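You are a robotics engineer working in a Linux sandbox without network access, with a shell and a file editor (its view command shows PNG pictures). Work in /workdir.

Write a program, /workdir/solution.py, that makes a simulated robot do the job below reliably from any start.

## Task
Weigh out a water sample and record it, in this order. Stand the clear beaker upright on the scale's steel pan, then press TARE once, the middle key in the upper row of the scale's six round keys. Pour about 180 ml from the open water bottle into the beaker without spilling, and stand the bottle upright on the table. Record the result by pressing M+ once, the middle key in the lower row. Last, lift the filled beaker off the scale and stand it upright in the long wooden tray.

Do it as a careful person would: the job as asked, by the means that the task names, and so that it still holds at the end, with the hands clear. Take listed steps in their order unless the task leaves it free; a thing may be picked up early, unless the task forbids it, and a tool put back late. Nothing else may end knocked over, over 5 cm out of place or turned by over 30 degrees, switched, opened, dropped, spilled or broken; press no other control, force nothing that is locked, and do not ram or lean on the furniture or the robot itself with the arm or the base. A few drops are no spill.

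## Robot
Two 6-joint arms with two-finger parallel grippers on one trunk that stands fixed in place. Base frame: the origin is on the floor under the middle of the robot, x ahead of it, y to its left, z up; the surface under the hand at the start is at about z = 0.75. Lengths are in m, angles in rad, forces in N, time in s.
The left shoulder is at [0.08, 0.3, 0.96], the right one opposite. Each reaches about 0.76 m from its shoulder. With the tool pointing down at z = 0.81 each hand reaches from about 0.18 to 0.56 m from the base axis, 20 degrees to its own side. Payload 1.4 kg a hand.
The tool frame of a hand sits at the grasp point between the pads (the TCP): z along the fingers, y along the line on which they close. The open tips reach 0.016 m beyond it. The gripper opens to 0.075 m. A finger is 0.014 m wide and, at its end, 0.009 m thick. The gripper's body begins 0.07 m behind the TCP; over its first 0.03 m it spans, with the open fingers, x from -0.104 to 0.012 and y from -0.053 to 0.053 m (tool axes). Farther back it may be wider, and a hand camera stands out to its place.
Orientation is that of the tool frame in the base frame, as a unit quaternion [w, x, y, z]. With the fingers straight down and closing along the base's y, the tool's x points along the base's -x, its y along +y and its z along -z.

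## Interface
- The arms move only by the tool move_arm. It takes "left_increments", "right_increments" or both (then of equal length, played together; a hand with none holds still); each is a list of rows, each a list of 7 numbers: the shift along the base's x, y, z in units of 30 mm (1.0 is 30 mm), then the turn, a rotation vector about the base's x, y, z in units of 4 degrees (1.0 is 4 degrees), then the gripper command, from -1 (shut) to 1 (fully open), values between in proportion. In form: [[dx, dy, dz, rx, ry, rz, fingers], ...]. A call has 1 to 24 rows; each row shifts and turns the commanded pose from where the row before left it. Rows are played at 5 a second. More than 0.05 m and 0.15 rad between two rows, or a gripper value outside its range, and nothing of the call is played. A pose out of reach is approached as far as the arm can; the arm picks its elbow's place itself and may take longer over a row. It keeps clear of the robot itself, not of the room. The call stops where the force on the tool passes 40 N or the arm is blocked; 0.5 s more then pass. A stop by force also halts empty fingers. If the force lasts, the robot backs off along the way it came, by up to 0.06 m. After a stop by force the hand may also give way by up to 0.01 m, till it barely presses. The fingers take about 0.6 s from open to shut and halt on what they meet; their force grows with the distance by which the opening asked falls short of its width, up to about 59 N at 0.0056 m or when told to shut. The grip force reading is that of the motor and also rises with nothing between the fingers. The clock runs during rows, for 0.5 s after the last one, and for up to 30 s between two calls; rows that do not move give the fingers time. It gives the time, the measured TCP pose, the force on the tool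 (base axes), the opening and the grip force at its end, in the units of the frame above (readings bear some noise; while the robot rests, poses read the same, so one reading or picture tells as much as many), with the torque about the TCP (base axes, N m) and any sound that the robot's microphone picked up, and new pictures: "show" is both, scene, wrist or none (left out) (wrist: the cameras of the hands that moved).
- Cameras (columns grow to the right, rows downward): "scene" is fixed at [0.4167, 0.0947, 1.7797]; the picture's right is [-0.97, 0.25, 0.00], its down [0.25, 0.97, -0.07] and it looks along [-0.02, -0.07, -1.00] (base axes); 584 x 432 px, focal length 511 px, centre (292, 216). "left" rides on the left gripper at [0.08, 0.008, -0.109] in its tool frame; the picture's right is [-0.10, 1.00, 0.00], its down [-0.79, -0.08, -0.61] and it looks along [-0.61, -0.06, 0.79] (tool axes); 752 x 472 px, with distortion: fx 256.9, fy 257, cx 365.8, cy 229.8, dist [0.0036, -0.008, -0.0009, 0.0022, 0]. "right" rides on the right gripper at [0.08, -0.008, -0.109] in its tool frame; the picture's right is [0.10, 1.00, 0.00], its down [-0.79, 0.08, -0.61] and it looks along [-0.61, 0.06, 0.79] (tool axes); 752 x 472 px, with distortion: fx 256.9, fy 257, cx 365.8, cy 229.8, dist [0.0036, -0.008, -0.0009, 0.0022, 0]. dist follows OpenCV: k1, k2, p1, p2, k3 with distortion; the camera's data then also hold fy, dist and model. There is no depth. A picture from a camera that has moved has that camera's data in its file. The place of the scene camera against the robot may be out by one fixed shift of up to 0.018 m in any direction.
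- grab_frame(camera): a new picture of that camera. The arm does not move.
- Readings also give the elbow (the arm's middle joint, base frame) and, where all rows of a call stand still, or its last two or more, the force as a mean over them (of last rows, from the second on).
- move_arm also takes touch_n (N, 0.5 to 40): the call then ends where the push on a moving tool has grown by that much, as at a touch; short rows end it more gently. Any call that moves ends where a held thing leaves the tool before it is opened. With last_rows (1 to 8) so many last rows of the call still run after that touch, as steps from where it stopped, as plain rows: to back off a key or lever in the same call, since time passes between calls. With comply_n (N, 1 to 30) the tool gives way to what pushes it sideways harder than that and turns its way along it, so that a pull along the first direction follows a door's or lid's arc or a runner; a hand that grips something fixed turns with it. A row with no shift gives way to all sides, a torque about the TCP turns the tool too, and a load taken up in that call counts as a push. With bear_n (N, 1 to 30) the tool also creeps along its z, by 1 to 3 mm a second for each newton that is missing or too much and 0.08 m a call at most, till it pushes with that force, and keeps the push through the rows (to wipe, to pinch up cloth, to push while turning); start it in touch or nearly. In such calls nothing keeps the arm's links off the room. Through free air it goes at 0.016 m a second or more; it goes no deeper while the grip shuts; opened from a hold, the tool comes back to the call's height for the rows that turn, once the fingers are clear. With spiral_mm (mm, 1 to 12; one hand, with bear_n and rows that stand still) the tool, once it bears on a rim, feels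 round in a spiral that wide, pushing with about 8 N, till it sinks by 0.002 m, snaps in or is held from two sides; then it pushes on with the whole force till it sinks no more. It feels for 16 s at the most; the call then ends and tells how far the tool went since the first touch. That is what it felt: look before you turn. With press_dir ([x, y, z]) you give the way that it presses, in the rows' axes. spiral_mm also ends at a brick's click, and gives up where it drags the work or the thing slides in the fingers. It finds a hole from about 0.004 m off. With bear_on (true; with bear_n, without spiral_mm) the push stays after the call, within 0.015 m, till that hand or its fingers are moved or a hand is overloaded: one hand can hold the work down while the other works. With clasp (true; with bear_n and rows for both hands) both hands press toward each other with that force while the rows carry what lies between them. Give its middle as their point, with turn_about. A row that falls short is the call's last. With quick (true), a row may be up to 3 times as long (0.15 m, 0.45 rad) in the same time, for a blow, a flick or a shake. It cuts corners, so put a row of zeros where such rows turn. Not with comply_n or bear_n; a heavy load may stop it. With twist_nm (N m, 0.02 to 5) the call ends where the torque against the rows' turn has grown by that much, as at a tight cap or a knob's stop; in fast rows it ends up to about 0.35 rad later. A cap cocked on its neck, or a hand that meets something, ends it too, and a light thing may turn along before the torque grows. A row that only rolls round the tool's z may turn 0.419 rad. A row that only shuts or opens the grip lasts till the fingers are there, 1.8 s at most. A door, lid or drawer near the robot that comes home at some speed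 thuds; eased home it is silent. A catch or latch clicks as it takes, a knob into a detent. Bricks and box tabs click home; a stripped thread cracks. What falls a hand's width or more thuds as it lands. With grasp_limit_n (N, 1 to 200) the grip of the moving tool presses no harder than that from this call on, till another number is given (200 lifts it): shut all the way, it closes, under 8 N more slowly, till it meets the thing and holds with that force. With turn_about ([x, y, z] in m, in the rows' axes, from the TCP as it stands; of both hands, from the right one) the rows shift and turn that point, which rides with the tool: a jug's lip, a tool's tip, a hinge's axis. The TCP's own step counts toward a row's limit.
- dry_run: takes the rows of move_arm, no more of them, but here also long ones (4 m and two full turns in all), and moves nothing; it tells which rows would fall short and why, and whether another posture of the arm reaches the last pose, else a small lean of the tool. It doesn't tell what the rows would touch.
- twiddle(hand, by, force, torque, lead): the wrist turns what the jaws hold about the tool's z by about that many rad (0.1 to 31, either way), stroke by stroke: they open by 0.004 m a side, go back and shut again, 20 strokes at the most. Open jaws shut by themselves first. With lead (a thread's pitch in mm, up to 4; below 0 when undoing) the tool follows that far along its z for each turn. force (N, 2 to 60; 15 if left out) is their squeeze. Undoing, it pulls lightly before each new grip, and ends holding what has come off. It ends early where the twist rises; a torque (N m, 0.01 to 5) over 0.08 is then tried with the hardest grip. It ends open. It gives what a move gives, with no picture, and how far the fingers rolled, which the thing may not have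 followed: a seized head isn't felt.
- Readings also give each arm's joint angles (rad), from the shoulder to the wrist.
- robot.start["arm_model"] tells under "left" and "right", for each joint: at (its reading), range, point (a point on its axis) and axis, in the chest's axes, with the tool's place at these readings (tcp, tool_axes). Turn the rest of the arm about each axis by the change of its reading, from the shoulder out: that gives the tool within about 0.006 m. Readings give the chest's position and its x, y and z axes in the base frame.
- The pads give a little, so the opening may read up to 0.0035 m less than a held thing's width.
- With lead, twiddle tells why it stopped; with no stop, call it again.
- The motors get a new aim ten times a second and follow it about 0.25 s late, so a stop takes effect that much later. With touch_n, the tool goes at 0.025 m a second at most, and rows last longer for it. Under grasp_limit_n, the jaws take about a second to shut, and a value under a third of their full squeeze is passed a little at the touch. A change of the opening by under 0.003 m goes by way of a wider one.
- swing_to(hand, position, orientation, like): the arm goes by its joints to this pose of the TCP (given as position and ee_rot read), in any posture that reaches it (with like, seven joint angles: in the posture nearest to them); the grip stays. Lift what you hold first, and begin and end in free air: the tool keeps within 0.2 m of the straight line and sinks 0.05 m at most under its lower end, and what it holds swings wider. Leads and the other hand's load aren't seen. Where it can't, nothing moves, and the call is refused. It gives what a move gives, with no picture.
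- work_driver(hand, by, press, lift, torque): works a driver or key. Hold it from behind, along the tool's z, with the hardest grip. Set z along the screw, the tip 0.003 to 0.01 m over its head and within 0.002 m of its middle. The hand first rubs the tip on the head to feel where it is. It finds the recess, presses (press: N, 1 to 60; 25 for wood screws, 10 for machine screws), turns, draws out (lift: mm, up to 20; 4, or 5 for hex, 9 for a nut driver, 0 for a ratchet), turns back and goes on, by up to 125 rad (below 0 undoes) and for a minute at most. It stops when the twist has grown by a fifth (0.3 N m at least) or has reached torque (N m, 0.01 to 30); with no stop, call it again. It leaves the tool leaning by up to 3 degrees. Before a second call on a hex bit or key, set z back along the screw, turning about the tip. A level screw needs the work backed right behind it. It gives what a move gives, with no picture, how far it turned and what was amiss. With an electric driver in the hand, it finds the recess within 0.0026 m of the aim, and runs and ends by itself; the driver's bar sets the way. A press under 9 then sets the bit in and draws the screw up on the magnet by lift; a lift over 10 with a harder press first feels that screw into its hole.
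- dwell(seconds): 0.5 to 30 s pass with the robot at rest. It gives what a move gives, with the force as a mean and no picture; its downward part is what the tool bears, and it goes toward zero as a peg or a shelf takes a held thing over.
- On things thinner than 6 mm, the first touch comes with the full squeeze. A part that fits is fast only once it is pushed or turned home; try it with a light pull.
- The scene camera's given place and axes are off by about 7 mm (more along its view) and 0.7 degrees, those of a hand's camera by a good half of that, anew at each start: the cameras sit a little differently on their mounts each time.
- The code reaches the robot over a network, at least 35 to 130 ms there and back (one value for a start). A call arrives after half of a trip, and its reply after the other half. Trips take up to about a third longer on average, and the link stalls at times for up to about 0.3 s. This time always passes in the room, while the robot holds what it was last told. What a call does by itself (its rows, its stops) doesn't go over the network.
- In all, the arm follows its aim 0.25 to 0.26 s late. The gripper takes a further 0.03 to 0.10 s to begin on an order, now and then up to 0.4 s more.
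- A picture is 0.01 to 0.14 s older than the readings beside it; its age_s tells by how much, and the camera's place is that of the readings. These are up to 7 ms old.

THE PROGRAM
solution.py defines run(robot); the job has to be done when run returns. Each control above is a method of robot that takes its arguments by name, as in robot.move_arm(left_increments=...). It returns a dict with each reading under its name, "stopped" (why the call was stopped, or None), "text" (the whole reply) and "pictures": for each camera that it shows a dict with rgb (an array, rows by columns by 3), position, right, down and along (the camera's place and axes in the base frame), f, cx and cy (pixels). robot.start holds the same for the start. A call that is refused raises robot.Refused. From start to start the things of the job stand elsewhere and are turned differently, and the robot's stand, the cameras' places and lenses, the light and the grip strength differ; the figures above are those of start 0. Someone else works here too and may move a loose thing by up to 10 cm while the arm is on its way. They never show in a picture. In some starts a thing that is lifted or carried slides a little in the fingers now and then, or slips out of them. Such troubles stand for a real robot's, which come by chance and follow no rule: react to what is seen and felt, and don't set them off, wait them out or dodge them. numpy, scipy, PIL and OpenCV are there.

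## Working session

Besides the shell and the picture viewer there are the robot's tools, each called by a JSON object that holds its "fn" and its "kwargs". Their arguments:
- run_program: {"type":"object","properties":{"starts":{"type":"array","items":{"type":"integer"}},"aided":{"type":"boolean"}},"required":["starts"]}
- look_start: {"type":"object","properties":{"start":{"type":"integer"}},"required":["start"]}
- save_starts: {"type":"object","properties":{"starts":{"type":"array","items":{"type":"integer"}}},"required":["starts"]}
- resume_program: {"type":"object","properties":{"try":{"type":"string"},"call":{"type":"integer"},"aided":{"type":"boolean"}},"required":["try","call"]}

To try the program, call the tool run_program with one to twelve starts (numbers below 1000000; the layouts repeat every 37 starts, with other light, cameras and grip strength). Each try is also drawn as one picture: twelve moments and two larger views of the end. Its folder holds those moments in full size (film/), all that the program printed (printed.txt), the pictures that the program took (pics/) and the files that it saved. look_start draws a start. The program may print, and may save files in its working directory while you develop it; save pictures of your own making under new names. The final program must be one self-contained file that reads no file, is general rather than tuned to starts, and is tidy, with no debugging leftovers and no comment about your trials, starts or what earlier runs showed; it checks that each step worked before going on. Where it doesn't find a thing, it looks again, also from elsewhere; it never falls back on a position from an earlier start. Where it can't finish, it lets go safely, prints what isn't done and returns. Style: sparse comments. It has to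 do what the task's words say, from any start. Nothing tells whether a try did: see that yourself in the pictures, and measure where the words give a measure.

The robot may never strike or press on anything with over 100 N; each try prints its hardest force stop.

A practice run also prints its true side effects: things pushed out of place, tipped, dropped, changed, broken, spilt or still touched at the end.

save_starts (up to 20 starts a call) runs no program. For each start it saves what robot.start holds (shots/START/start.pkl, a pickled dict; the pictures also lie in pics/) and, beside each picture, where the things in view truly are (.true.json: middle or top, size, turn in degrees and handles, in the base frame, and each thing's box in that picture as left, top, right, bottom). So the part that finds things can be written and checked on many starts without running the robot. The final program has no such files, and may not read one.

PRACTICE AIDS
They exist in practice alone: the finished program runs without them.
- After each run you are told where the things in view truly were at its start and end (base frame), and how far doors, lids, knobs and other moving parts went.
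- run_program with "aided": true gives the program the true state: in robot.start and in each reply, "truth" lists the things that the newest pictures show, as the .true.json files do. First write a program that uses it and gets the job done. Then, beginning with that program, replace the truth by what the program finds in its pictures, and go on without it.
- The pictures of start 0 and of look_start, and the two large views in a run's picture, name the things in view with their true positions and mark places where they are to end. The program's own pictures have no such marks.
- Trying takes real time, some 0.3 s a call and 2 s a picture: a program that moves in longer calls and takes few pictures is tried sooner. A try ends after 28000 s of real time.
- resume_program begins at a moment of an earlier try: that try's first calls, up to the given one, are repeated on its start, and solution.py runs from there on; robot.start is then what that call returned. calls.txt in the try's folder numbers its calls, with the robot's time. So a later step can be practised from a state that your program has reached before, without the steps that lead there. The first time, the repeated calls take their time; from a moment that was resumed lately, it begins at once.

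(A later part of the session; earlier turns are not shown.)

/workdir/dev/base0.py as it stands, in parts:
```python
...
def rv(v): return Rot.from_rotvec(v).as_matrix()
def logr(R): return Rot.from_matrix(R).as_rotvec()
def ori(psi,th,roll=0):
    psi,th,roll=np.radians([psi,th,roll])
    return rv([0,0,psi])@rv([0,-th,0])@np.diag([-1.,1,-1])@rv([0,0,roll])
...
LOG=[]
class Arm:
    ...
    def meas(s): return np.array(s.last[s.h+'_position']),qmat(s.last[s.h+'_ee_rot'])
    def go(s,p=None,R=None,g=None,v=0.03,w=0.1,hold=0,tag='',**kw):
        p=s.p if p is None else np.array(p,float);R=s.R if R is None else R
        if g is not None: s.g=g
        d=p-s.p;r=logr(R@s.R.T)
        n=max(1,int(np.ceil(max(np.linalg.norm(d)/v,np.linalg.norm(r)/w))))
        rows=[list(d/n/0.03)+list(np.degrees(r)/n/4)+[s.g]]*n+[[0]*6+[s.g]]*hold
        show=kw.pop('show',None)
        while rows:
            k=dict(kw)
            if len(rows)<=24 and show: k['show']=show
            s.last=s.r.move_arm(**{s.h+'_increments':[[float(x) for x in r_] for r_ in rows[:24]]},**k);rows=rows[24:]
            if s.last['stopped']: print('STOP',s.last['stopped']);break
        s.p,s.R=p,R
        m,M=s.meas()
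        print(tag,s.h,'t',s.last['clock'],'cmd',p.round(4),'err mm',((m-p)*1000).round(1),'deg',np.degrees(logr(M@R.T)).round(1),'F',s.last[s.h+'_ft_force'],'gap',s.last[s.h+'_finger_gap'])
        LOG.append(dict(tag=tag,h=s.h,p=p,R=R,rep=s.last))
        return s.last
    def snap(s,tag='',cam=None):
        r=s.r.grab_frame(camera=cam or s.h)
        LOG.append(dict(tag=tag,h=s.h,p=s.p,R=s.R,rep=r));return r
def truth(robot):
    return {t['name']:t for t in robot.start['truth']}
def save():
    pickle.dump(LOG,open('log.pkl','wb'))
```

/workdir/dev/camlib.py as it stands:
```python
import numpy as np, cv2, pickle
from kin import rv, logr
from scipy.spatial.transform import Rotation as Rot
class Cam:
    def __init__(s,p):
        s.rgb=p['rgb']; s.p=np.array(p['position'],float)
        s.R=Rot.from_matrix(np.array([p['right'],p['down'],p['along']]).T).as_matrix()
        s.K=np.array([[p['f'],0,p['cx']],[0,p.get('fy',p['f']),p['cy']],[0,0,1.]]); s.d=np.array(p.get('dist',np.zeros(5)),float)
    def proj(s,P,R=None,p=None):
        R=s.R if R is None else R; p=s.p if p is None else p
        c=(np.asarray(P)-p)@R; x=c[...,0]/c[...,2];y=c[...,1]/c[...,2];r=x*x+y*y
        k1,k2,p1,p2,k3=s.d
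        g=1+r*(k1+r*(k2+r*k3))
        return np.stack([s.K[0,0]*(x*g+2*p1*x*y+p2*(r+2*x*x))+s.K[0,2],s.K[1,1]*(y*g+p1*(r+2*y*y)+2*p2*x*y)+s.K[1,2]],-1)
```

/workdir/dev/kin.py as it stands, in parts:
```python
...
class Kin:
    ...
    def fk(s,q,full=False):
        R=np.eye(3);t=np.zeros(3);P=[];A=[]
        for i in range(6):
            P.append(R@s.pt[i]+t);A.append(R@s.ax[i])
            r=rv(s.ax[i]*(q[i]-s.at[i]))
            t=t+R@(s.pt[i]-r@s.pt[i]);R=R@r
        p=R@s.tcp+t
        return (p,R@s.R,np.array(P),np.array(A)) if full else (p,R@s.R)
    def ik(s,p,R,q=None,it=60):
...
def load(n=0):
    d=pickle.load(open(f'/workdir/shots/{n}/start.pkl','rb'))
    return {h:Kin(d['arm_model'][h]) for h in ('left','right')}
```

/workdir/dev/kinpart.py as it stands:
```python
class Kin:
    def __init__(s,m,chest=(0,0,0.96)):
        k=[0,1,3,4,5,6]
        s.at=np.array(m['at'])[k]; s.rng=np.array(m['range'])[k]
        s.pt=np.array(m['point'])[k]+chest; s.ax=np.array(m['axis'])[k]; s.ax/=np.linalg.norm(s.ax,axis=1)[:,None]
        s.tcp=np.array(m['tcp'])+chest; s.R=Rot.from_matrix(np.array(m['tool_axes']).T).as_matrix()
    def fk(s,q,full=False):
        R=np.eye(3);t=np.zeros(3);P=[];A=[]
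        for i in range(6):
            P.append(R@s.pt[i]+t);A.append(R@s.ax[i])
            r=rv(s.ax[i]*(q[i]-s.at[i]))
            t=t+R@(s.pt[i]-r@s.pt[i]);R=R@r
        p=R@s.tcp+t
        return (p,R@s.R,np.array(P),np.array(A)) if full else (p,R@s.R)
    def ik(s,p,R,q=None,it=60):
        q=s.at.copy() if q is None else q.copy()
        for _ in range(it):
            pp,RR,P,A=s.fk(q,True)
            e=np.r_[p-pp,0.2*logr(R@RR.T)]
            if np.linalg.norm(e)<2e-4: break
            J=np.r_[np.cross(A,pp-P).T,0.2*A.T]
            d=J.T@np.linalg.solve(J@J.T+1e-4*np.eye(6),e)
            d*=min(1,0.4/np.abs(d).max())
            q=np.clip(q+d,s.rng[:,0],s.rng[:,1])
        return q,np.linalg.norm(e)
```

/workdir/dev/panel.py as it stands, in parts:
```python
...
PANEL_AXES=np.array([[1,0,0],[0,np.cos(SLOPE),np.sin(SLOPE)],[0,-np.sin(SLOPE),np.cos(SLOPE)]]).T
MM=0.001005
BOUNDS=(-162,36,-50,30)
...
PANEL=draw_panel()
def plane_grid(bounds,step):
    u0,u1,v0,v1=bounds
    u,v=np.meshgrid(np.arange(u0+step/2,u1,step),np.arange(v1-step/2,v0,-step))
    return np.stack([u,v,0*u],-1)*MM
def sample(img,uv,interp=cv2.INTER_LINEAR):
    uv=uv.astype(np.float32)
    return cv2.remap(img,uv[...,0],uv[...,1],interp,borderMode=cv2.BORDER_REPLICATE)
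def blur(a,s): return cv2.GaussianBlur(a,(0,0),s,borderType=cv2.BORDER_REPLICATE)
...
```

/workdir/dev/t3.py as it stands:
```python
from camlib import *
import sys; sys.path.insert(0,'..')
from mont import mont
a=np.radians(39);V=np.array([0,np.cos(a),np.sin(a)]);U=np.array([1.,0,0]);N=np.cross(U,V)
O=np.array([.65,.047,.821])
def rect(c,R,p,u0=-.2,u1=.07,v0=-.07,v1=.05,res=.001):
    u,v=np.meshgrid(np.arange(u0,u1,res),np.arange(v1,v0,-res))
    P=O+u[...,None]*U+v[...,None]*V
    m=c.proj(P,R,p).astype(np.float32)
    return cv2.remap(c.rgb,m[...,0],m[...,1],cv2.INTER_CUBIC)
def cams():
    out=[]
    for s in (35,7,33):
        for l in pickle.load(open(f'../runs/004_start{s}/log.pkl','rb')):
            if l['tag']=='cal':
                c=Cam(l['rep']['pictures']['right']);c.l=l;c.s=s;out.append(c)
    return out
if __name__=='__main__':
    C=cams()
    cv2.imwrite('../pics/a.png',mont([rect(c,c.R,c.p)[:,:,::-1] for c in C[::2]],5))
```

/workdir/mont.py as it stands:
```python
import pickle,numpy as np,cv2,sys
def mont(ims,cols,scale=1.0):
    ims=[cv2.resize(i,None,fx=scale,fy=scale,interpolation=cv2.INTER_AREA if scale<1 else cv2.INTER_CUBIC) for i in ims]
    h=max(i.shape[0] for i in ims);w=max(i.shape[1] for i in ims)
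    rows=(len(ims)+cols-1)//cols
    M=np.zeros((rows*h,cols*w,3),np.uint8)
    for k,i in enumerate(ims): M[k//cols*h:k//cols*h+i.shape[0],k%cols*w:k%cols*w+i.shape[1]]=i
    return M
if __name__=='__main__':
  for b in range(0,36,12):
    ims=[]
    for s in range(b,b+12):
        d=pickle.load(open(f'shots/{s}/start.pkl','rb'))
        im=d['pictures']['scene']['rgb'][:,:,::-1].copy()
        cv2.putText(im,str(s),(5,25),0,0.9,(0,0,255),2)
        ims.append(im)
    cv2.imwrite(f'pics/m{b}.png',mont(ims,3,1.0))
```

View /workdir/pics/a.png

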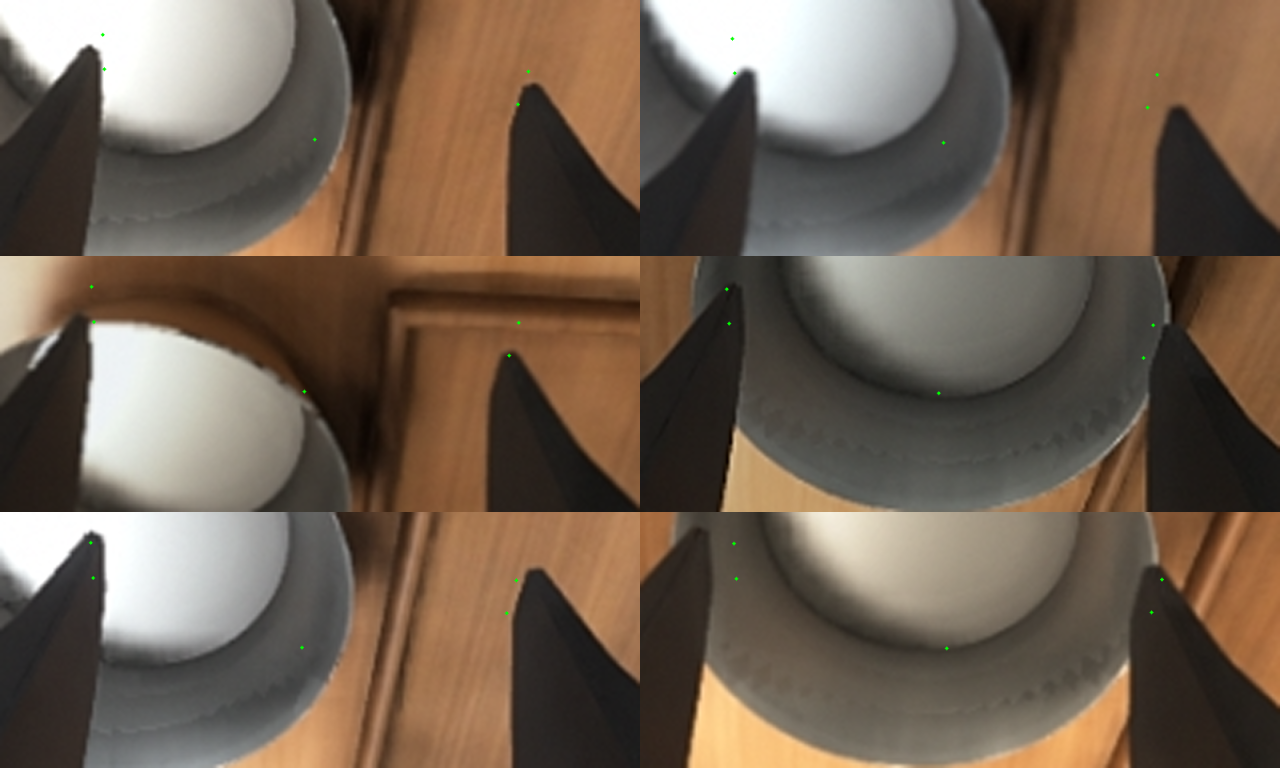

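```bash
cd /workdir/dev; cat > t11.py <<'E'
from t3 import *
import panel
from panel import *
from scipy.optimize import least_squares
np.set_printoptions(precision=3,suppress=True,linewidth=200)
C=cams();out=pickle.load(open('cal.pkl','rb'))
D=[]
pts=np.array([[x,y] for x in np.linspace(-150,25,4) for y in np.linspace(-42,24,3)])
for c,(s,m,q,M,pt,rep,cp,cp1) in zip(C,out):
    if q<.5 or m<.72 or (s==7 and m<.85): continue
    img=c.rgb.astype(np.float32)
    G=plane_grid(BOUNDS,1);I=sample(img[...,1],c.proj(G@PANEL_AXES.T+O,M@c.R,cp1))
    T=PANEL[...,1]
    hp=lambda a:blur(a,.8)-blur(a,6)
    cc,H=cv2.findTransformECC(hp(T),hp(I),np.eye(3,dtype=np.float32),cv2.MOTION_HOMOGRAPHY,(3,100,1e-6),None,1)
    k=np.c_[pts[:,0]-BOUNDS[0]-.5,BOUNDS[3]-.5-pts[:,1]]
    k=cv2.perspectiveTransform(k[None],H.astype(float))[0]
    k=np.c_[k[:,0]+BOUNDS[0]+.5,BOUNDS[3]-.5-k[:,1],0*k[:,0]]*MM
    obs=c.proj(k@PANEL_AXES.T+O,M@c.R,cp1)
    mid=O+PANEL_AXES@np.array([-63,-10,0])*MM
    ed=[]
    for x0 in (.50,.62):
        xs=np.linspace(x0,x0+.06,30);P=np.c_[xs,xs*0+.272,xs*0+.857]
        ds=np.arange(0,4.5,.05);pr=[];uv=[]
        for d in ds:
            Q=rv([np.radians(-d),0,0]);u=c.proj(P,Q@M@c.R,Q@(cp1-mid)+mid);uv.append(u[15])
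            pr.append(np.median(sample(img,u[None])[0],0))
        g=np.linalg.norm(np.gradient(cv2.GaussianBlur(np.array(pr),(1,0),sigmaX=1,sigmaY=2),axis=0),axis=1)
        ed.append(uv[g.argmax()])
    D.append((c,obs,np.array(ed),M,cp1,rep))
n=len(D);print(n)
def model(x):
    q=pts*MM
    q=np.c_[q[:,0]*(1+x[0])+x[1]*q[:,1],q[:,1]*(1+x[2])+x[3]*q[:,0]]/(1+x[4]*q[:,:1]+x[5]*q[:,1:])
    return np.c_[q,0*q[:,0]]@(rv([x[6],0,0])@PANEL_AXES).T+O
def f(x):
    P=model(x);r=[]
    for i,(c,obs,ed,M,cp1,rep) in enumerate(D):
        e=x[7+6*i:13+6*i];R=rv(e[:3])@M@c.R;p=cp1+e[3:]
        r.append((c.proj(P,R,p)-obs).ravel())
        for j,xm in enumerate((.53,.65)):
            a,b=c.proj(np.array([[xm-.01,.272,.857],[xm+.01,.272,.857]]),R,p);t=(b-a)/np.linalg.norm(b-a)
            r.append([t[0]*(ed[j]-a)[1]-t[1]*(ed[j]-a)[0]])
    r.append(1e4*x[FIX])
    return np.concatenate(r)
for FIX in ([0,1,2,3,4,5,6],[0,1,3,4,5,6],[0,1,3,4,5],[0,3]):
    s=least_squares(f,np.zeros(7+6*n),x_scale=0.01,loss='soft_l1',f_scale=.3,max_nfev=12)
    print(FIX,'rms',np.sqrt(np.mean(s.fun**2)),s.cost,s.x[:7],np.degrees(s.x[6]))
np.set_printoptions(precision=1)
res=[]
for i,(c,obs,ed,M,cp1,rep) in enumerate(D):
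    e=s.x[7+6*i:13+6*i];M2=rv(e[:3])@M;p2=cp1+e[3:]
    p=np.array(rep['right_position']);qq=rep['right_ee_rot'];Rt=Rot.from_quat(qq[1:]+qq[:1]).as_matrix()
    pt=M2@(p-c.p)+p2;ee=np.degrees(logr(M2))
    res.append((c.s,M2,pt,rep))
    if i%2==0: print(c.s,'rot w',ee,'tool',Rt.T@ee,'dp',(pt-p)*1000,'dptool',Rt.T@(pt-p)*1000,'F',rep['right_ft_force'])
pickle.dump(res,open('cal2.pkl','wb'))
E
time python3 t11.py
```

```text
50
[0, 1, 2, 3, 4, 5, 6] rms 0.3046166099520761 34.89537364535972 [ 0. -0. -0. -0.  0. -0. -0.] -0.0006800889072474942
[0, 1, 3, 4, 5, 6] rms 0.22038766619014782 15.466927888140013 [-0.    -0.    -0.015 -0.    -0.    -0.    -0.   ] -0.00020832920891091663
[0, 1, 3, 4, 5] rms 0.20643193671297655 12.726004679150934 [-0.    -0.    -0.01  -0.    -0.    -0.    -0.015] -0.841954576457027
[0, 3] rms 0.18391315361023394 9.177297449296866 [ 0.    -0.005 -0.021  0.    -0.047  0.03   0.004] 0.20625372614226017
35 rot w [ 0.5 -0.6 -0.3] tool [ 0.7 -0.5 -0. ] dp [-1.5 -0.1  0.4] dptool [-0.1  1.4 -0.7] F [-6.0, -1.1, -1.9]
35 rot w [ 0.5 -0.7 -0.1] tool [ 0.6 -0.6 -0.4] dp [-2.6  1.8 -0. ] dptool [-1.2  2.7  1. ] F [-9.1, -0.3, -2.9]
35 rot w [ 0.4 -0.5  0.1] tool [ 0.2 -0.5 -0.3] dp [-2.6  2.5  0.1] dptool [-1.5  3.1  1.3] F [5.6, 1.7, -0.2]
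35 rot w [ 0.8 -0.8 -0.1] tool [-0.4 -1.1  0.3] dp [-1.9 -0.5 -0.5] dptool [ 1.8  0.1 -0.9] F [1.7, -0.5, 2.0]
35 rot w [ 0.6 -0.8 -0.1] tool [ 0.1 -1.  -0.1] dp [-2.9  2.  -0.5] dptool [0.9 3.4 0.4] F [2.3, 1.2, 0.5]
35 rot w [ 0.5 -0.6  0. ] tool [ 0.1 -0.8 -0.3] dp [-2.7  2.3 -0.8] dptool [0.3 3.3 1.4] F [11.2, 2.9, 2.2]
35 rot w [ 0.6 -0.6 -0.2] tool [ 0.2 -0.8  0.1] dp [-1.3  0.  -0. ] dptool [ 0.6  1.  -0.6] F [-6.5, -3.1, -2.0]
35 rot w [ 0.8 -0.8 -0.3] tool [ 0.2 -1.2  0.2] dp [-2.3 -0.6 -0.3] dptool [ 1.7  1.1 -1.3] F [-4.3, -1.9, -2.5]
35 rot w [ 0.7 -0.6 -0.3] tool [ 0.4 -0.9 -0. ] dp [-0.9 -0.9 -0.9] dptool [ 1.4  0.5 -0.1] F [-8.8, -1.1, -1.9]
35 rot w [ 0.7 -0.7 -0.2] tool [ 0.1 -1.1  0.1] dp [-2.  -0.7 -0.6] dptool [ 1.9  0.8 -0.7] F [-4.2, -2.3, -1.7]
35 rot w [ 0.7 -0.8 -0.3] tool [ 0.1 -1.1  0.2] dp [-1.7 -0.9 -0.7] dptool [ 1.9  0.4 -0.5] F [-5.1, -1.0, -1.4]
7 rot w [-0.1 -1.2 -0.4] tool [ 1.1  0.  -0.7] dp [-1.4 -3.2 -0.6] dptool [ 2.5  1.1 -2.2] F [-6.3, -0.2, -2.1]
7 rot w [-0.  -1.4 -0.8] tool [ 1.6 -0.1 -0.1] dp [-0.5 -4.6  1.2] dptool [ 3.2 -0.1 -3.6] F [-5.7, -3.1, 0.6]
7 rot w [ 0.2 -0.9 -0.2] tool [ 0.8 -0.4 -0.4] dp [-1.1 -3.7 -1. ] dptool [ 3.5  0.4 -2. ] F [-1.4, 0.3, -2.9]
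7 rot w [-0.2 -1.3 -0.6] tool [ 1.4 -0.  -0.4] dp [-3.5 -2.8  1.3] dptool [ 1.6  2.6 -3.5] F [-6.4, -0.2, -1.4]
33 rot w [ 1.6  5.4 -2.6] tool [-2.4 -0.1  5.7] dp [-4.2 -5.3 -8.5] dptool [10.4  2.3  2.3] F [-6.9, -0.2, -1.4]
33 rot w [ 1.6  4.8 -2.1] tool [-2.8  2.2  4.1] dp [ -3.7  -2.  -10.9] dptool [9.2 1.9 6.9] F [-5.8, -0.9, -3.8]
33 rot w [ 1.8  5.1 -1.7] tool [-2.7  1.9  4.6] dp [ -2.4  -6.1 -15.1] dptool [15.1  0.8  6.4] F [-6.6, -1.7, -1.7]
33 rot w [ 2.2  4.1 -1.2] tool [-2.   0.4  4.4] dp [ 1.3 -1.8 -3.9] dptool [ 3.2 -2.4  1.8] F [4.9, -0.3, 0.8]
33 rot w [ 0.8  5.1 -2.2] tool [-2.2  3.   4.2] dp [ -3.   -8.4 -15.3] dptool [15.6 -3.3  7.7] F [-12.3, -7.2, -5.5]
33 rot w [ 1.7  4.8 -2.2] tool [-2.8  1.3  4.6] dp [ -5.3  -3.6 -12.3] dptool [11.8  2.7  6.8] F [-0.3, -0.8, 2.2]
33 rot w [ 1.9  5.6 -0.8] tool [-2.9  1.   5.1] dp [ -2.1  -3.2 -15.8] dptool [14.7  3.7  5.8] F [-6.9, -0.5, -2.1]
33 rot w [ 1.5  4.8 -2.6] tool [-2.6  1.9  4.6] dp [ -4.   -5.9 -12.5] dptool [12.6 -0.7  6.8] F [6.7, 1.1, 2.4]
33 rot w [ 1.   5.3 -2.8] tool [-2.9 -0.6  5.3] dp [-3.2 -8.  -9.3] dptool [11.7  3.5  3.2] F [-7.4, -2.6, -3.0]
33 rot w [ 1.3  5.9 -2. ] tool [-1.9 -1.2  6. ] dp [-2.9 -2.7 -4.7] dptool [5.6 2.5 0.6] F [-4.1, 0.5, -0.4]
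real	3m30.476s
user	3m36.751s
sys	0m0.579s
```

```bash
cd /workdir/dev; python3 - <<'E'
s=open('base0.py').read()
s=s.replace("LOG=[]","LOG=[]\nOUT=open('out.txt','w')\ndef say(*a): print(*a,file=OUT,flush=True)")
s=s.replace("if s.last['stopped']: print('STOP',s.last['stopped']);break\n        s.p,s.R=p,R","if s.last['stopped']: say('STOP',s.last['stopped']);break\n        s.p,s.R=p,R\n        for ln in s.last['text'].split('\\n'):\n            if not ln.startswith(('left_','right_','chest','clock','left joints','right joints')): say('   >>',ln)")
s=s.replace("        print(tag,s.h","        say(tag,s.h")
s=s.replace("        LOG.append(dict(tag=tag,h=s.h,p=p,R=R,rep=s.last))\n","        LOG.append(dict(tag=tag,h=s.h,p=p,R=R,rep=s.last))\n        if s.last['stopped'] or 'out of reach' in s.last['text']: s.p,s.R=m,M\n")
s+='''
def settle(a,p,n=3,tol=.0012,ax=(1,1,1)):
    for _ in range(n):
        e=(np.array(p)-a.meas()[0])*ax
        if np.linalg.norm(e)<tol: break
        a.go(a.p+e,tag='settle')
def tell(a,*names,cam=None):
    r=a.snap('tell',cam)
    for t in r['truth']:
        if t['name'] in names: say('   truth',t['name'],t['centre'],t.get('tilt'),t.get('yaw'),{k:v for k,v in t.items() if k not in ('name','centre','tilt','yaw','size','foot_top_z')})
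'''
open('base0.py','w').write(s)
E
cat > e3.py <<'E'
def run(robot):
    L,R=Arm(robot,'left'),Arm(robot,'right')
    T=truth(robot); key=np.array(T['tare key']['centre']);B=np.array(T['lab beaker']['centre']);W=np.array(T['water bottle']['centre'])
    try:
        R.go([0.40,-0.3,0.98],ori(0,20))
        R.go([0.45,-0.12,1.13],ori(80,45))
        L.go([0.38,0.3,1.0],ori(0,20))
        L.go([0.42,0.1,1.08],ori(-10,85))
        L.go([0.42,-0.01,1.06],ori(-10,90),hold=1);R.snap('fingers')
        L.go(g=-1,hold=3);R.snap('fingers')
        L.go([0.45,-0.05,1.05],ori(-10,90),hold=1);R.snap('fingers')
        L.go([0.45,-0.03,1.05],ori(-10,90,-80),hold=1);R.snap('fingers')
        L.go([0.38,0.2,1.08],ori(-10,70),g=1)
        R.go([0.5,-0.2,1.05],ori(20,50))
        psi=20;Rg=ori(psi,70);h=np.array([np.cos(np.radians(psi)),np.sin(np.radians(psi)),0]);G=np.r_[B[:2],.828]
        R.go(G-.1*h+[0,0,.12],ori(psi,55),show='wrist',tag='b1')
        R.go(G-.09*h+[0,0,.04],Rg,show='wrist',tag='b2')
        R.go(G-.06*h+[0,0,.005],Rg);settle(R,G-.06*h+[0,0,.005]);R.snap('b3')
        R.go(R.p+.03*h-[0,0,.005],v=.008);settle(R,G-.03*h);R.snap('b4')
        R.go(R.p+.03*h,v=.008);settle(R,G);R.snap('b5')
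        R.go(g=-1,grasp_limit_n=25,hold=4,tag='close');tell(R,'lab beaker')
        R.go(R.p+[0,0,.03],v=.01,tag='lift');tell(R,'lab beaker')
        R.go(G+[-.02,0,.16],tag='lift');tell(R,'lab beaker')
        P=np.array([.56,.15,.857+.078]);Rp=ori(43,70)
        R.go(P+[0,0,.05],Rp,tag='carry');tell(R,'lab beaker')
        R.go(P+[0,0,.02],v=.01,tag='down')
        R.go(P+[0,0,-.02],v=.005,touch_n=4,tag='touch');tell(R,'lab beaker')
        R.go(tag='zero',hold=2)
        R.go(g=1,hold=3,tag='open');tell(R,'lab beaker')
        h=np.array([np.cos(np.radians(43)),np.sin(np.radians(43)),0])
        R.go(R.p-.07*h+[0,0,.02],v=.01,tag='back');tell(R,'lab beaker')
        R.go([.58,-.05,.96],ori(65,40),g=-1,grasp_limit_n=200,tag='look');tell(R,'lab beaker')
        n=np.array([0,-.625,.78]);Rk=ori(62,58)
        tip=Rk[:,2]*.016
        R.go(key-tip+n*.04,Rk,show='wrist',tag='k1')
        R.go(key-tip+n*.015,v=.01);settle(R,key-tip+n*.015);R.snap('k2')
        R.go(R.p-n*.03,v=.003,touch_n=4,tag='press',show='wrist')
        R.go(R.p+n*.04,v=.01,tag='unpress',show='wrist')
    finally: save()
E
cat base0.py kinpart.py e3.py > ../solution.py
```

```text
(no output)
```

{"fn": "run_program", "kwargs": {"starts": [35], "aided": true}}

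```text
start 35: the program ran to its end; ended at 64 s after 53 calls; force stops 0; side effects: none; picture: runs/005_start35/film.png
truly, at the start (base frame, m): lab beaker middle [0.747, -0.061, 0.797], turned -168.0 degrees; weighing surface top [0.588, 0.177, 0.857], turned 0.0 degrees; tare key middle [0.65, 0.047, 0.821], slid to -0.0 (shut 0.0, open 0.001); water bottle middle [0.386, -0.048, 0.856], turned 150.0 degrees; work table top [0.807, -0.2, 0.75], turned 0.0 degrees; memory plus key middle [0.645, 0.032, 0.809], slid to -0.0 (shut 0.0, open 0.001); weight tray top [0.54, -0.21, 0.756], turned 0.0 degrees; steel weighing bowl middle [0.45, -0.35, 0.774], turned 0.0 degrees; scale power switch middle [0.47, 0.141, 0.805], turned to 12.0 degrees (shut -12.0, open 12.0); wooden weight tray middle [0.54, -0.21, 0.758], turned 0.0 degrees; steel scale pan middle [0.588, 0.177, 0.851], turned 0.0 degrees; bench scale middle [0.588, 0.151, 0.802], turned 0.0 degrees; ballast tub middle [0.528, -0.512, 0.793], turned 28.0 degrees; nut middle [0.703, -0.337, 0.758], turned 13.0 degrees; nut middle [0.713, -0.351, 0.758], turned 31.0 degrees; soup spoon middle [0.625, -0.55, 0.759], turned 79.0 degrees
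truly, at the end (base frame, m): lab beaker middle [0.562, 0.152, 0.904], turned -150.0 degrees; weighing surface top [0.588, 0.177, 0.857], turned 0.0 degrees; tare key middle [0.65, 0.047, 0.821], slid to -0.0 (shut 0.0, open 0.001); water bottle middle [0.386, -0.048, 0.856], turned 150.0 degrees; work table top [0.807, -0.2, 0.75], turned 0.0 degrees; memory plus key middle [0.645, 0.032, 0.809], slid to -0.0 (shut 0.0, open 0.001); weight tray top [0.54, -0.21, 0.756], turned 0.0 degrees; zero key middle [0.632, 0.047, 0.821], slid to -0.0 (shut 0.0, open 0.001); pieces key middle [0.627, 0.032, 0.809], slid to -0.0 (shut 0.0, open 0.001); cal key middle [0.663, 0.032, 0.809], slid to -0.0 (shut 0.0, open 0.001); unit key middle [0.668, 0.047, 0.821], slid to -0.0 (shut 0.0, open 0.001); bench scale middle [0.588, 0.151, 0.802], turned 0.0 degrees; steel scale pan middle [0.588, 0.177, 0.851], turned 0.0 degrees; scale power switch middle [0.47, 0.141, 0.805], turned to 12.0 degrees (shut -12.0, open 12.0); wooden weight tray middle [0.54, -0.21, 0.758], turned 0.0 degrees; weight case lid middle [0.85, -0.21, 0.8], turned to -0.0 degrees (shut 0.0, open 105.0)
truly, parts that move: tare key slides from 0 (shut) to 1 (open) mm: -0 at the start, -0 to -0 on the way, -0 at the end; memory plus key slides from 0 (shut) to 1 (open) mm: -0 at the start, -0 to -0 on the way, -0 at the end; scale power switch turns from -12 (shut) to 12 (open) degrees: 12 at the start, 12 to 12 on the way, 12 at the end; zero key slides from 0 (shut) to 1 (open) mm: -0 at the start, -0 to -0 on the way, -0 at the end; pieces key slides from 0 (shut) to 1 (open) mm: -0 at the start, -0 to -0 on the way, -0 at the end; unit key slides from 0 (shut) to 1 (open) mm: -0 at the start, -0 to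 -0 on the way, -0 at the end; cal key slides from 0 (shut) to 1 (open) mm: -0 at the start, -0 to -0 on the way, -0 at the end; weight case lid turns from 0 (shut) to 105 (open) degrees: -0 at the start, -0 to -0 on the way, -0 at the end
```

```bash
cd /workdir; tail -n +14 runs/005_start35/out.txt | cut -c1-190; python3 -c "
import pickle,cv2,numpy as np
from mont import mont
L=pickle.load(open('runs/005_start35/log.pkl','rb'))
ims=[l['rep']['pictures']['right']['rgb'][::-1,::-1,::-1] for l in L if l['tag']=='fingers']
cv2.imwrite('pics/a.png',mont([i[130:,:560] for i in ims],2,1.2))
"
```

```text
 right t 29.2 cmd [ 0.6906 -0.0815  0.833 ] err mm [-0.3 -0.4  5.2] deg [ 0.1 -1.   0.4] F [-2.6, -0.9, 1.8] gap 0.075
settle right t 30.0 cmd [ 0.6909 -0.0811  0.8278] err mm [-0.8 -0.6  1.9] deg [-0.  -0.5  0.4] F [-4.9, -1.1, 1.5] gap 0.075
settle right t 30.9 cmd [ 0.6915 -0.081   0.8311] err mm [-1.5 -0.1 -0.9] deg [-0.1 -0.4  0.6] F [-3.4, -1.1, -0.2] gap 0.075
settle right t 31.7 cmd [ 0.6921 -0.0814  0.8339] err mm [-0.5 -0.  -2. ] deg [-0.  -0.6  0.5] F [-2.6, -1.8, 0.4] gap 0.075
 right t 33.4 cmd [ 0.7203 -0.0711  0.8289] err mm [-0.5 -1.   4.1] deg [ 0.1 -1.   0.4] F [-8.2, -2.1, 1.5] gap 0.075
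settle right t 34.2 cmd [ 0.7193 -0.0703  0.8239] err mm [ 0.  -0.6  5.4] deg [ 0.1 -0.8  0.5] F [-5.0, -2.9, 1.4] gap 0.075
settle right t 35.0 cmd [ 0.7188 -0.0706  0.8226] err mm [ 0.4 -0.3  6.3] deg [ 0.1 -0.8  0.5] F [-3.4, -1.5, 2.2] gap 0.075
 right t 36.6 cmd [ 0.747  -0.0604  0.8226] err mm [ 0.6 -0.3  6.3] deg [ 0.2 -1.1  0.7] F [-11.4, -4.4, 2.4] gap 0.075
close right t 38.7 cmd [ 0.747  -0.0604  0.8226] err mm [1.4 0.2 7.7] deg [ 0.3 -1.   0.6] F [-6.6, -1.8, 1.5] gap 0.0684
   truth lab beaker [0.749, -0.062, 0.798] 0 -172.0 {}
lift right t 40.3 cmd [ 0.747  -0.0604  0.8526] err mm [ -2.6  -0.5 -20.3] deg [-0.4  0.6  0.7] F [6.8, 1.9, -2.9] gap 0.0684
   truth lab beaker [0.745, -0.063, 0.798] 1 -172.0 {}
lift right t 42.3 cmd [ 0.727 -0.061  0.988] err mm [ -3.6  -2.2 -29.7] deg [-1.2  2.6  0.9] F [-9.9, -3.6, -3.5] gap 0.0684
   truth lab beaker [0.723, -0.065, 0.925] 3 -172.0 {}
carry right t 44.8 cmd [0.56  0.15  0.985] err mm [ -3.9  -4.6 -21.7] deg [-1.9  2.1  0.4] F [-6.4, -5.4, -3.1] gap 0.0684
   truth lab beaker [0.555, 0.146, 0.928] 3 -149.0 {}
down right t 46.3 cmd [0.56  0.15  0.955] err mm [-2.  -1.3 -2.2] deg [-0.7  0.7  0.6] F [-0.7, -0.9, 0.8] gap 0.0684
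STOP stopped in row 8 (right hand): the force on the tool changed by as much as was asked; the commanded pose now lies on the row's line, as far along as the tool got
   >> stopped in row 8 (right hand): the force on the tool changed by as much as was asked; the commanded pose now lies on the row's line, as far along as the tool got
touch right t 48.6 cmd [0.56  0.15  0.915] err mm [ 0.8  1.1 24.7] deg [ 1.  -1.2  0.5] F [-0.5, -1.2, -1.0] gap 0.0683
   truth lab beaker [0.562, 0.152, 0.905] 1 -150.0 {}
zero right t 50.0 cmd [0.5608 0.1511 0.9397] err mm [-0.5  0.  -0.1] deg [-0.3  0.2  0. ] F [1.4, -0.5, -0.6] gap 0.0683
open right t 51.6 cmd [0.5608 0.1511 0.9397] err mm [-1.5 -0.9 -2.7] deg [-0.8  0.8 -0. ] F [-0.9, -1.1, 0.0] gap 0.0749
   truth lab beaker [0.562, 0.152, 0.904] 0 -150.0 {}
back right t 53.9 cmd [0.5096 0.1034 0.9597] err mm [-1.  -1.3 -7.8] deg [-1.5  1.6 -0.1] F [5.2, 5.6, -0.3] gap 0.0749
   truth lab beaker [0.562, 0.152, 0.904] 0 -150.0 {}
look right t 56.2 cmd [ 0.58 -0.05  0.96] err mm [-2.7  1.1 14.3] deg [-0.9 -0.9 -0.1] F [-4.4, -2.0, 2.2] gap 0.0
   truth lab beaker [0.562, 0.152, 0.904] 0 -150.0 {}
k1 right t 58.0 cmd [0.6436 0.01   0.8607] err mm [-0.2 -3.8  3.9] deg [-1.3  0.1 -0.2] F [7.8, 3.3, 0.9] gap 0.0
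 right t 59.2 cmd [0.6436 0.0256 0.8412] err mm [-1.7 -3.   2.3] deg [-1.   0.5  0.5] F [-8.0, -3.4, 1.1] gap 0.0
settle right t 60.1 cmd [0.6454 0.0287 0.8389] err mm [ 0.4 -2.3  5. ] deg [-0.7 -0.2  0.4] F [-14.1, -6.7, 0.7] gap 0.0
settle right t 61.0 cmd [0.6432 0.0279 0.8361] err mm [ 0.5 -2.   2. ] deg [-0.8  0.2  0.5] F [10.0, 3.2, -1.6] gap 0.0
settle right t 61.8 cmd [0.6431 0.0277 0.8392] err mm [ 0.1 -1.2 -1.6] deg [-1.   0.3  0.4] F [4.4, 1.1, -0.8] gap 0.0
STOP stopped in row 2 (right hand): the force on the tool changed by as much as was asked; the commanded pose now lies on the row's line, as far along as the tool got
   >> stopped in row 2 (right hand): the force on the tool changed by as much as was asked; the commanded pose now lies on the row's line, as far along as the tool got
press right t 62.9 cmd [0.6431 0.0464 0.8158] err mm [ -0.5 -20.9  19.7] deg [-1.   0.4  0.4] F [-5.9, -1.6, -0.7] gap 0.0
unpress right t 64.3 cmd [6.426e-01 5.000e-04 8.667e-01] err mm [-0.6  3.2 -5.5] deg [-0.3  0.7 -0.4] F [-1.0, 0.1, -1.8] gap 0.0
```

View /workdir/pics/a.png

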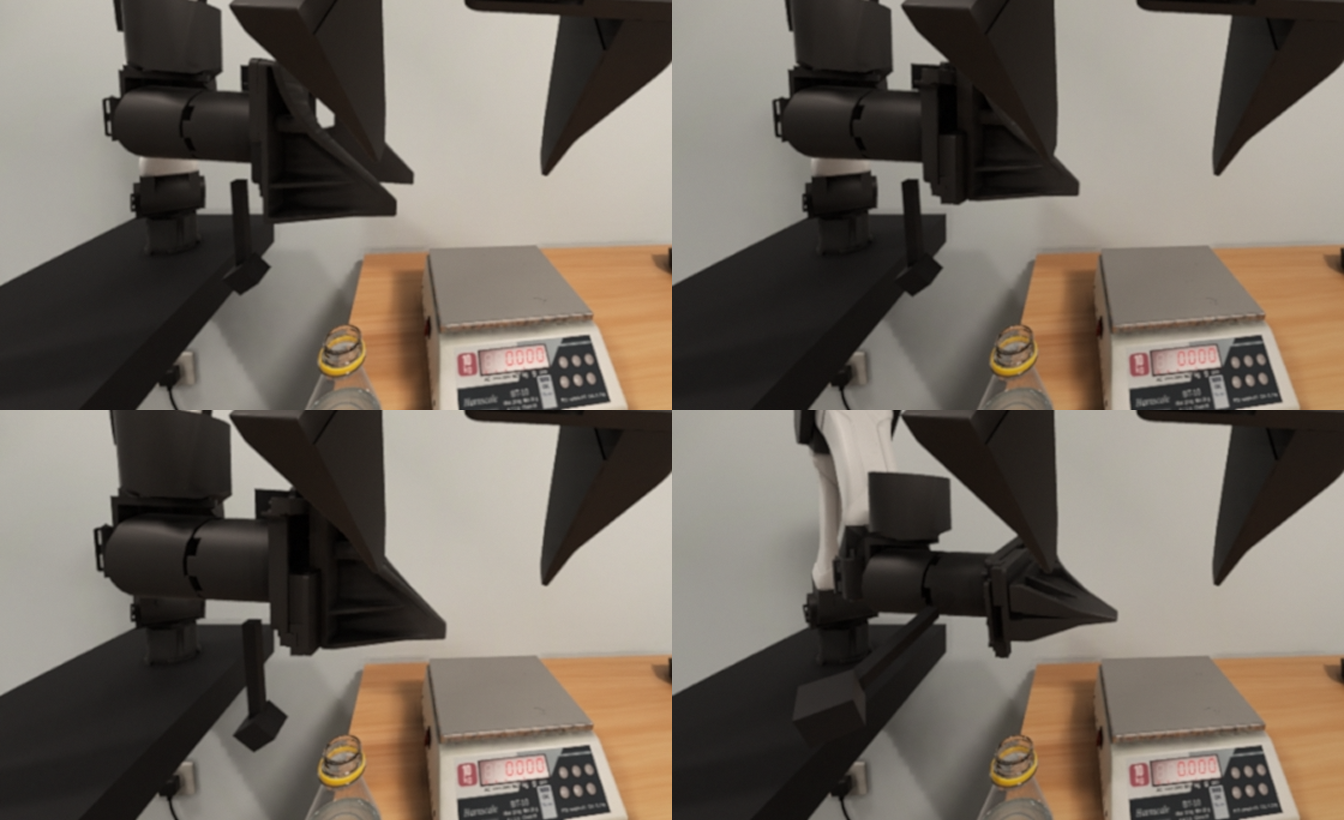

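```bash
cd /workdir/dev; cat > t12.py <<'E'
from camlib import *
from kin import *
np.set_printoptions(precision=2,suppress=True,linewidth=200)
def lags(run,s,h='right'):
    K=load(s)[h];out=[];qp=None
    for l in pickle.load(open(f'../runs/{run}/log.pkl','rb')):
        r=l['rep']
        if h+'_position' not in r or l['h']!=h: continue
        q=np.array(r[h+'_joint angles'])[[0,1,3,4,5,6]];p=np.array(r[h+'_position']);qq=r[h+'_ee_rot'];R=Rot.from_quat(qq[1:]+qq[:1]).as_matrix()
        pf,Rf=K.fk(q)
        qm,e0=K.ik(p,R,q);qc,e=K.ik(l['p'],l['R'],q)
        out.append((l['tag'],np.degrees(qc-qm),np.degrees(q-qp) if qp is not None else q*0,(pf-p)*1000,q));qp=q
    return out
for run,s in (('004_start35',35),('004_start7',7),('004_start33',33)):
    o=lags(run,s)
    L=np.array([x[1] for x in o]);D=np.array([x[2] for x in o])
    print(run,'fk err',np.abs(np.array([x[3] for x in o])).max(0))
    for sg in (1,-1):
        print('  ',sg,np.array([np.mean(L[D[:,j]*sg>2,j]) for j in range(6)]),np.array([np.std(L[D[:,j]*sg>2,j]) for j in range(6)]))
for x in lags('005_start35',35)[5:]: print('%8s'%x[0],x[1],x[2])
E
python3 t12.py
```

```text
004_start35 fk err [0.5  0.77 0.78]
   1 [0.35 0.84 0.12 0.33 0.48 0.38] [0.11 0.75 0.45 0.78 0.14 0.2 ]
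   -1 [-0.04 -0.42 -0.68 -0.13 -0.23 -0.12] [0.14 0.52 1.39 0.29 0.14 0.23]
004_start7 fk err [0.45 0.81 0.88]
   1 [ 0.37  0.95 -0.05  0.61  0.53  0.46] [0.07 1.04 0.4  0.95 0.16 0.19]
   -1 [ 0.07 -0.59 -0.72 -0.07 -0.32 -0.2 ] [0.12 0.4  1.73 0.36 0.18 0.25]
004_start33 fk err [0.6  0.8  0.88]
   1 [0.15 0.71 0.47 0.64 0.25 0.31] [0.11 0.53 0.52 0.51 0.14 0.22]
   -1 [-0.24 -0.83 -0.8  -0.24 -0.33 -0.2 ] [0.1  0.13 0.93 0.31 0.22 0.15]
         [ 0.1   0.69 -1.02  1.32  0.43  0.44] [  0.    10.31 -10.6    0.4    0.     0.  ]
  settle [ 0.11  0.41 -0.77  0.8   0.46  0.36] [ 0.    1.09 -0.52  0.    0.    0.  ]
  settle [ 0.07  0.12 -0.84  1.05  0.5   0.43] [0. 0. 0. 0. 0. 0.]
  settle [ 0.07 -0.22 -0.59  1.31  0.44  0.36] [ 0.    0.   -0.4   0.29  0.    0.  ]
         [ 0.15  0.74 -1.42  1.68  0.47  0.45] [ -0.11   6.36 -13.29   6.42  -0.11   0.  ]
  settle [ 0.17  0.76 -0.92  0.93  0.6   0.36] [ 0.11  0.52 -0.29  0.11  0.11  0.11]
  settle [ 0.15  0.76 -0.69  0.7   0.58  0.35] [ 0.    0.11  0.   -0.11  0.    0.  ]
         [ 0.19  0.91 -1.34  1.5   0.77  0.44] [  0.11   8.88 -18.22   8.88  -0.11   0.  ]
   close [ 0.15  0.74 -0.61  0.89  0.66  0.32] [ 0.    0.23 -0.69  0.69 -0.11  0.  ]
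    lift [ 0.1  -1.55 -0.97  1.78  0.66  0.39] [ 0.   -1.09  0.11  2.69  0.11  0.  ]
    lift [ 0.27 -0.82 -2.84  0.8   1.    0.64] [  0.52 -14.73  -1.72  18.51   0.4    0.  ]
   carry [ 0.2  -0.58 -1.62 -0.62  0.57  0.26] [ 22.06 -12.61  22.12  -9.68  -0.63   0.  ]
    down [ 0.1   0.12  0.11 -1.22  0.61  0.3 ] [ 0.11  0.92  2.41 -4.98  0.    0.  ]
   touch [ 0.1   2.01  0.83 -1.29  0.56  0.25] [ 0.    1.09  3.27 -6.93  0.11  0.  ]
    zero [-0.04  0.01  0.27 -0.63 -0.05  0.03] [ 0.11  0.   -0.17  0.4   0.    0.  ]
    open [-0.05 -0.05  0.43 -1.5  -0.1  -0.01] [ 0.    0.   -0.23  1.15  0.    0.  ]
    back [-0.02 -0.62  1.02 -2.56 -0.16 -0.03] [ -0.29 -16.33  23.55  -6.13  -0.17   0.  ]
    look [-0.59 -2.73  8.97 -5.71 -1.38  0.04] [-20.34  29.11 -79.01  87.72 -23.61 -36.21]
      k1 [ 0.06  0.23  1.23 -2.57 -0.86  0.96] [  0.23   3.32  29.16 -50.53  -7.22  11.52]
         [ 0.13 -0.02  1.4  -2.83 -0.01  1.08] [ 1.38  4.01 -2.86 -1.2   0.29  0.86]
  settle [ 0.14  0.06  1.41 -2.11 -0.03  1.03] [ 0.11  1.2  -2.23  0.11  0.23  0.11]
  settle [ 0.14 -0.61  2.24 -2.64  0.05  1.04] [ 0.11 -0.34  1.83 -1.2   0.    0.11]
  settle [ 0.   -0.93  2.18 -2.37 -0.18  1.  ] [0.06 0.   0.   0.11 0.11 0.  ]
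   press [ 1.77  4.18 -2.89 -3.31  1.19  2.32] [-0.06  0.11  0.29 -0.11  0.    0.  ]
 unpress [-0.39 -1.03  1.11 -0.48 -0.62 -0.56] [-1.89 -4.41  2.12  3.72 -1.15 -1.2 ]
```

```bash
cd /workdir; cat > show.py <<'E'
import pickle,cv2,numpy as np,sys
from mont import mont
run=sys.argv[1];tags=sys.argv[2].split(',');cols=int(sys.argv[3]);sc=float(sys.argv[4])
crop=[int(x) for x in sys.argv[5].split(',')] if len(sys.argv)>5 else [0,472,0,752]
L=pickle.load(open(f'runs/{run}/log.pkl','rb'));ims=[]
for i,l in enumerate(L):
    if l['tag'] in tags or str(i) in tags:
        for c,p in l['rep'].get('pictures',{}).items():
            im=p['rgb'][:,:,::-1]
            if c!='scene': im=im[::-1,::-1][crop[0]:crop[1],crop[2]:crop[3]]
            im=im.copy();cv2.putText(im,f"{i} {l['tag']} {c}",(3,14),0,.5,(0,0,255),1);ims.append(im)
cv2.imwrite('pics/a.png',mont(ims,cols,sc))
E
python3 show.py 005_start35 b1,b2,b3,b4,b5,k1,k2,press,unpress 3 1 150,472,100,620
```

```text
(no output)
```

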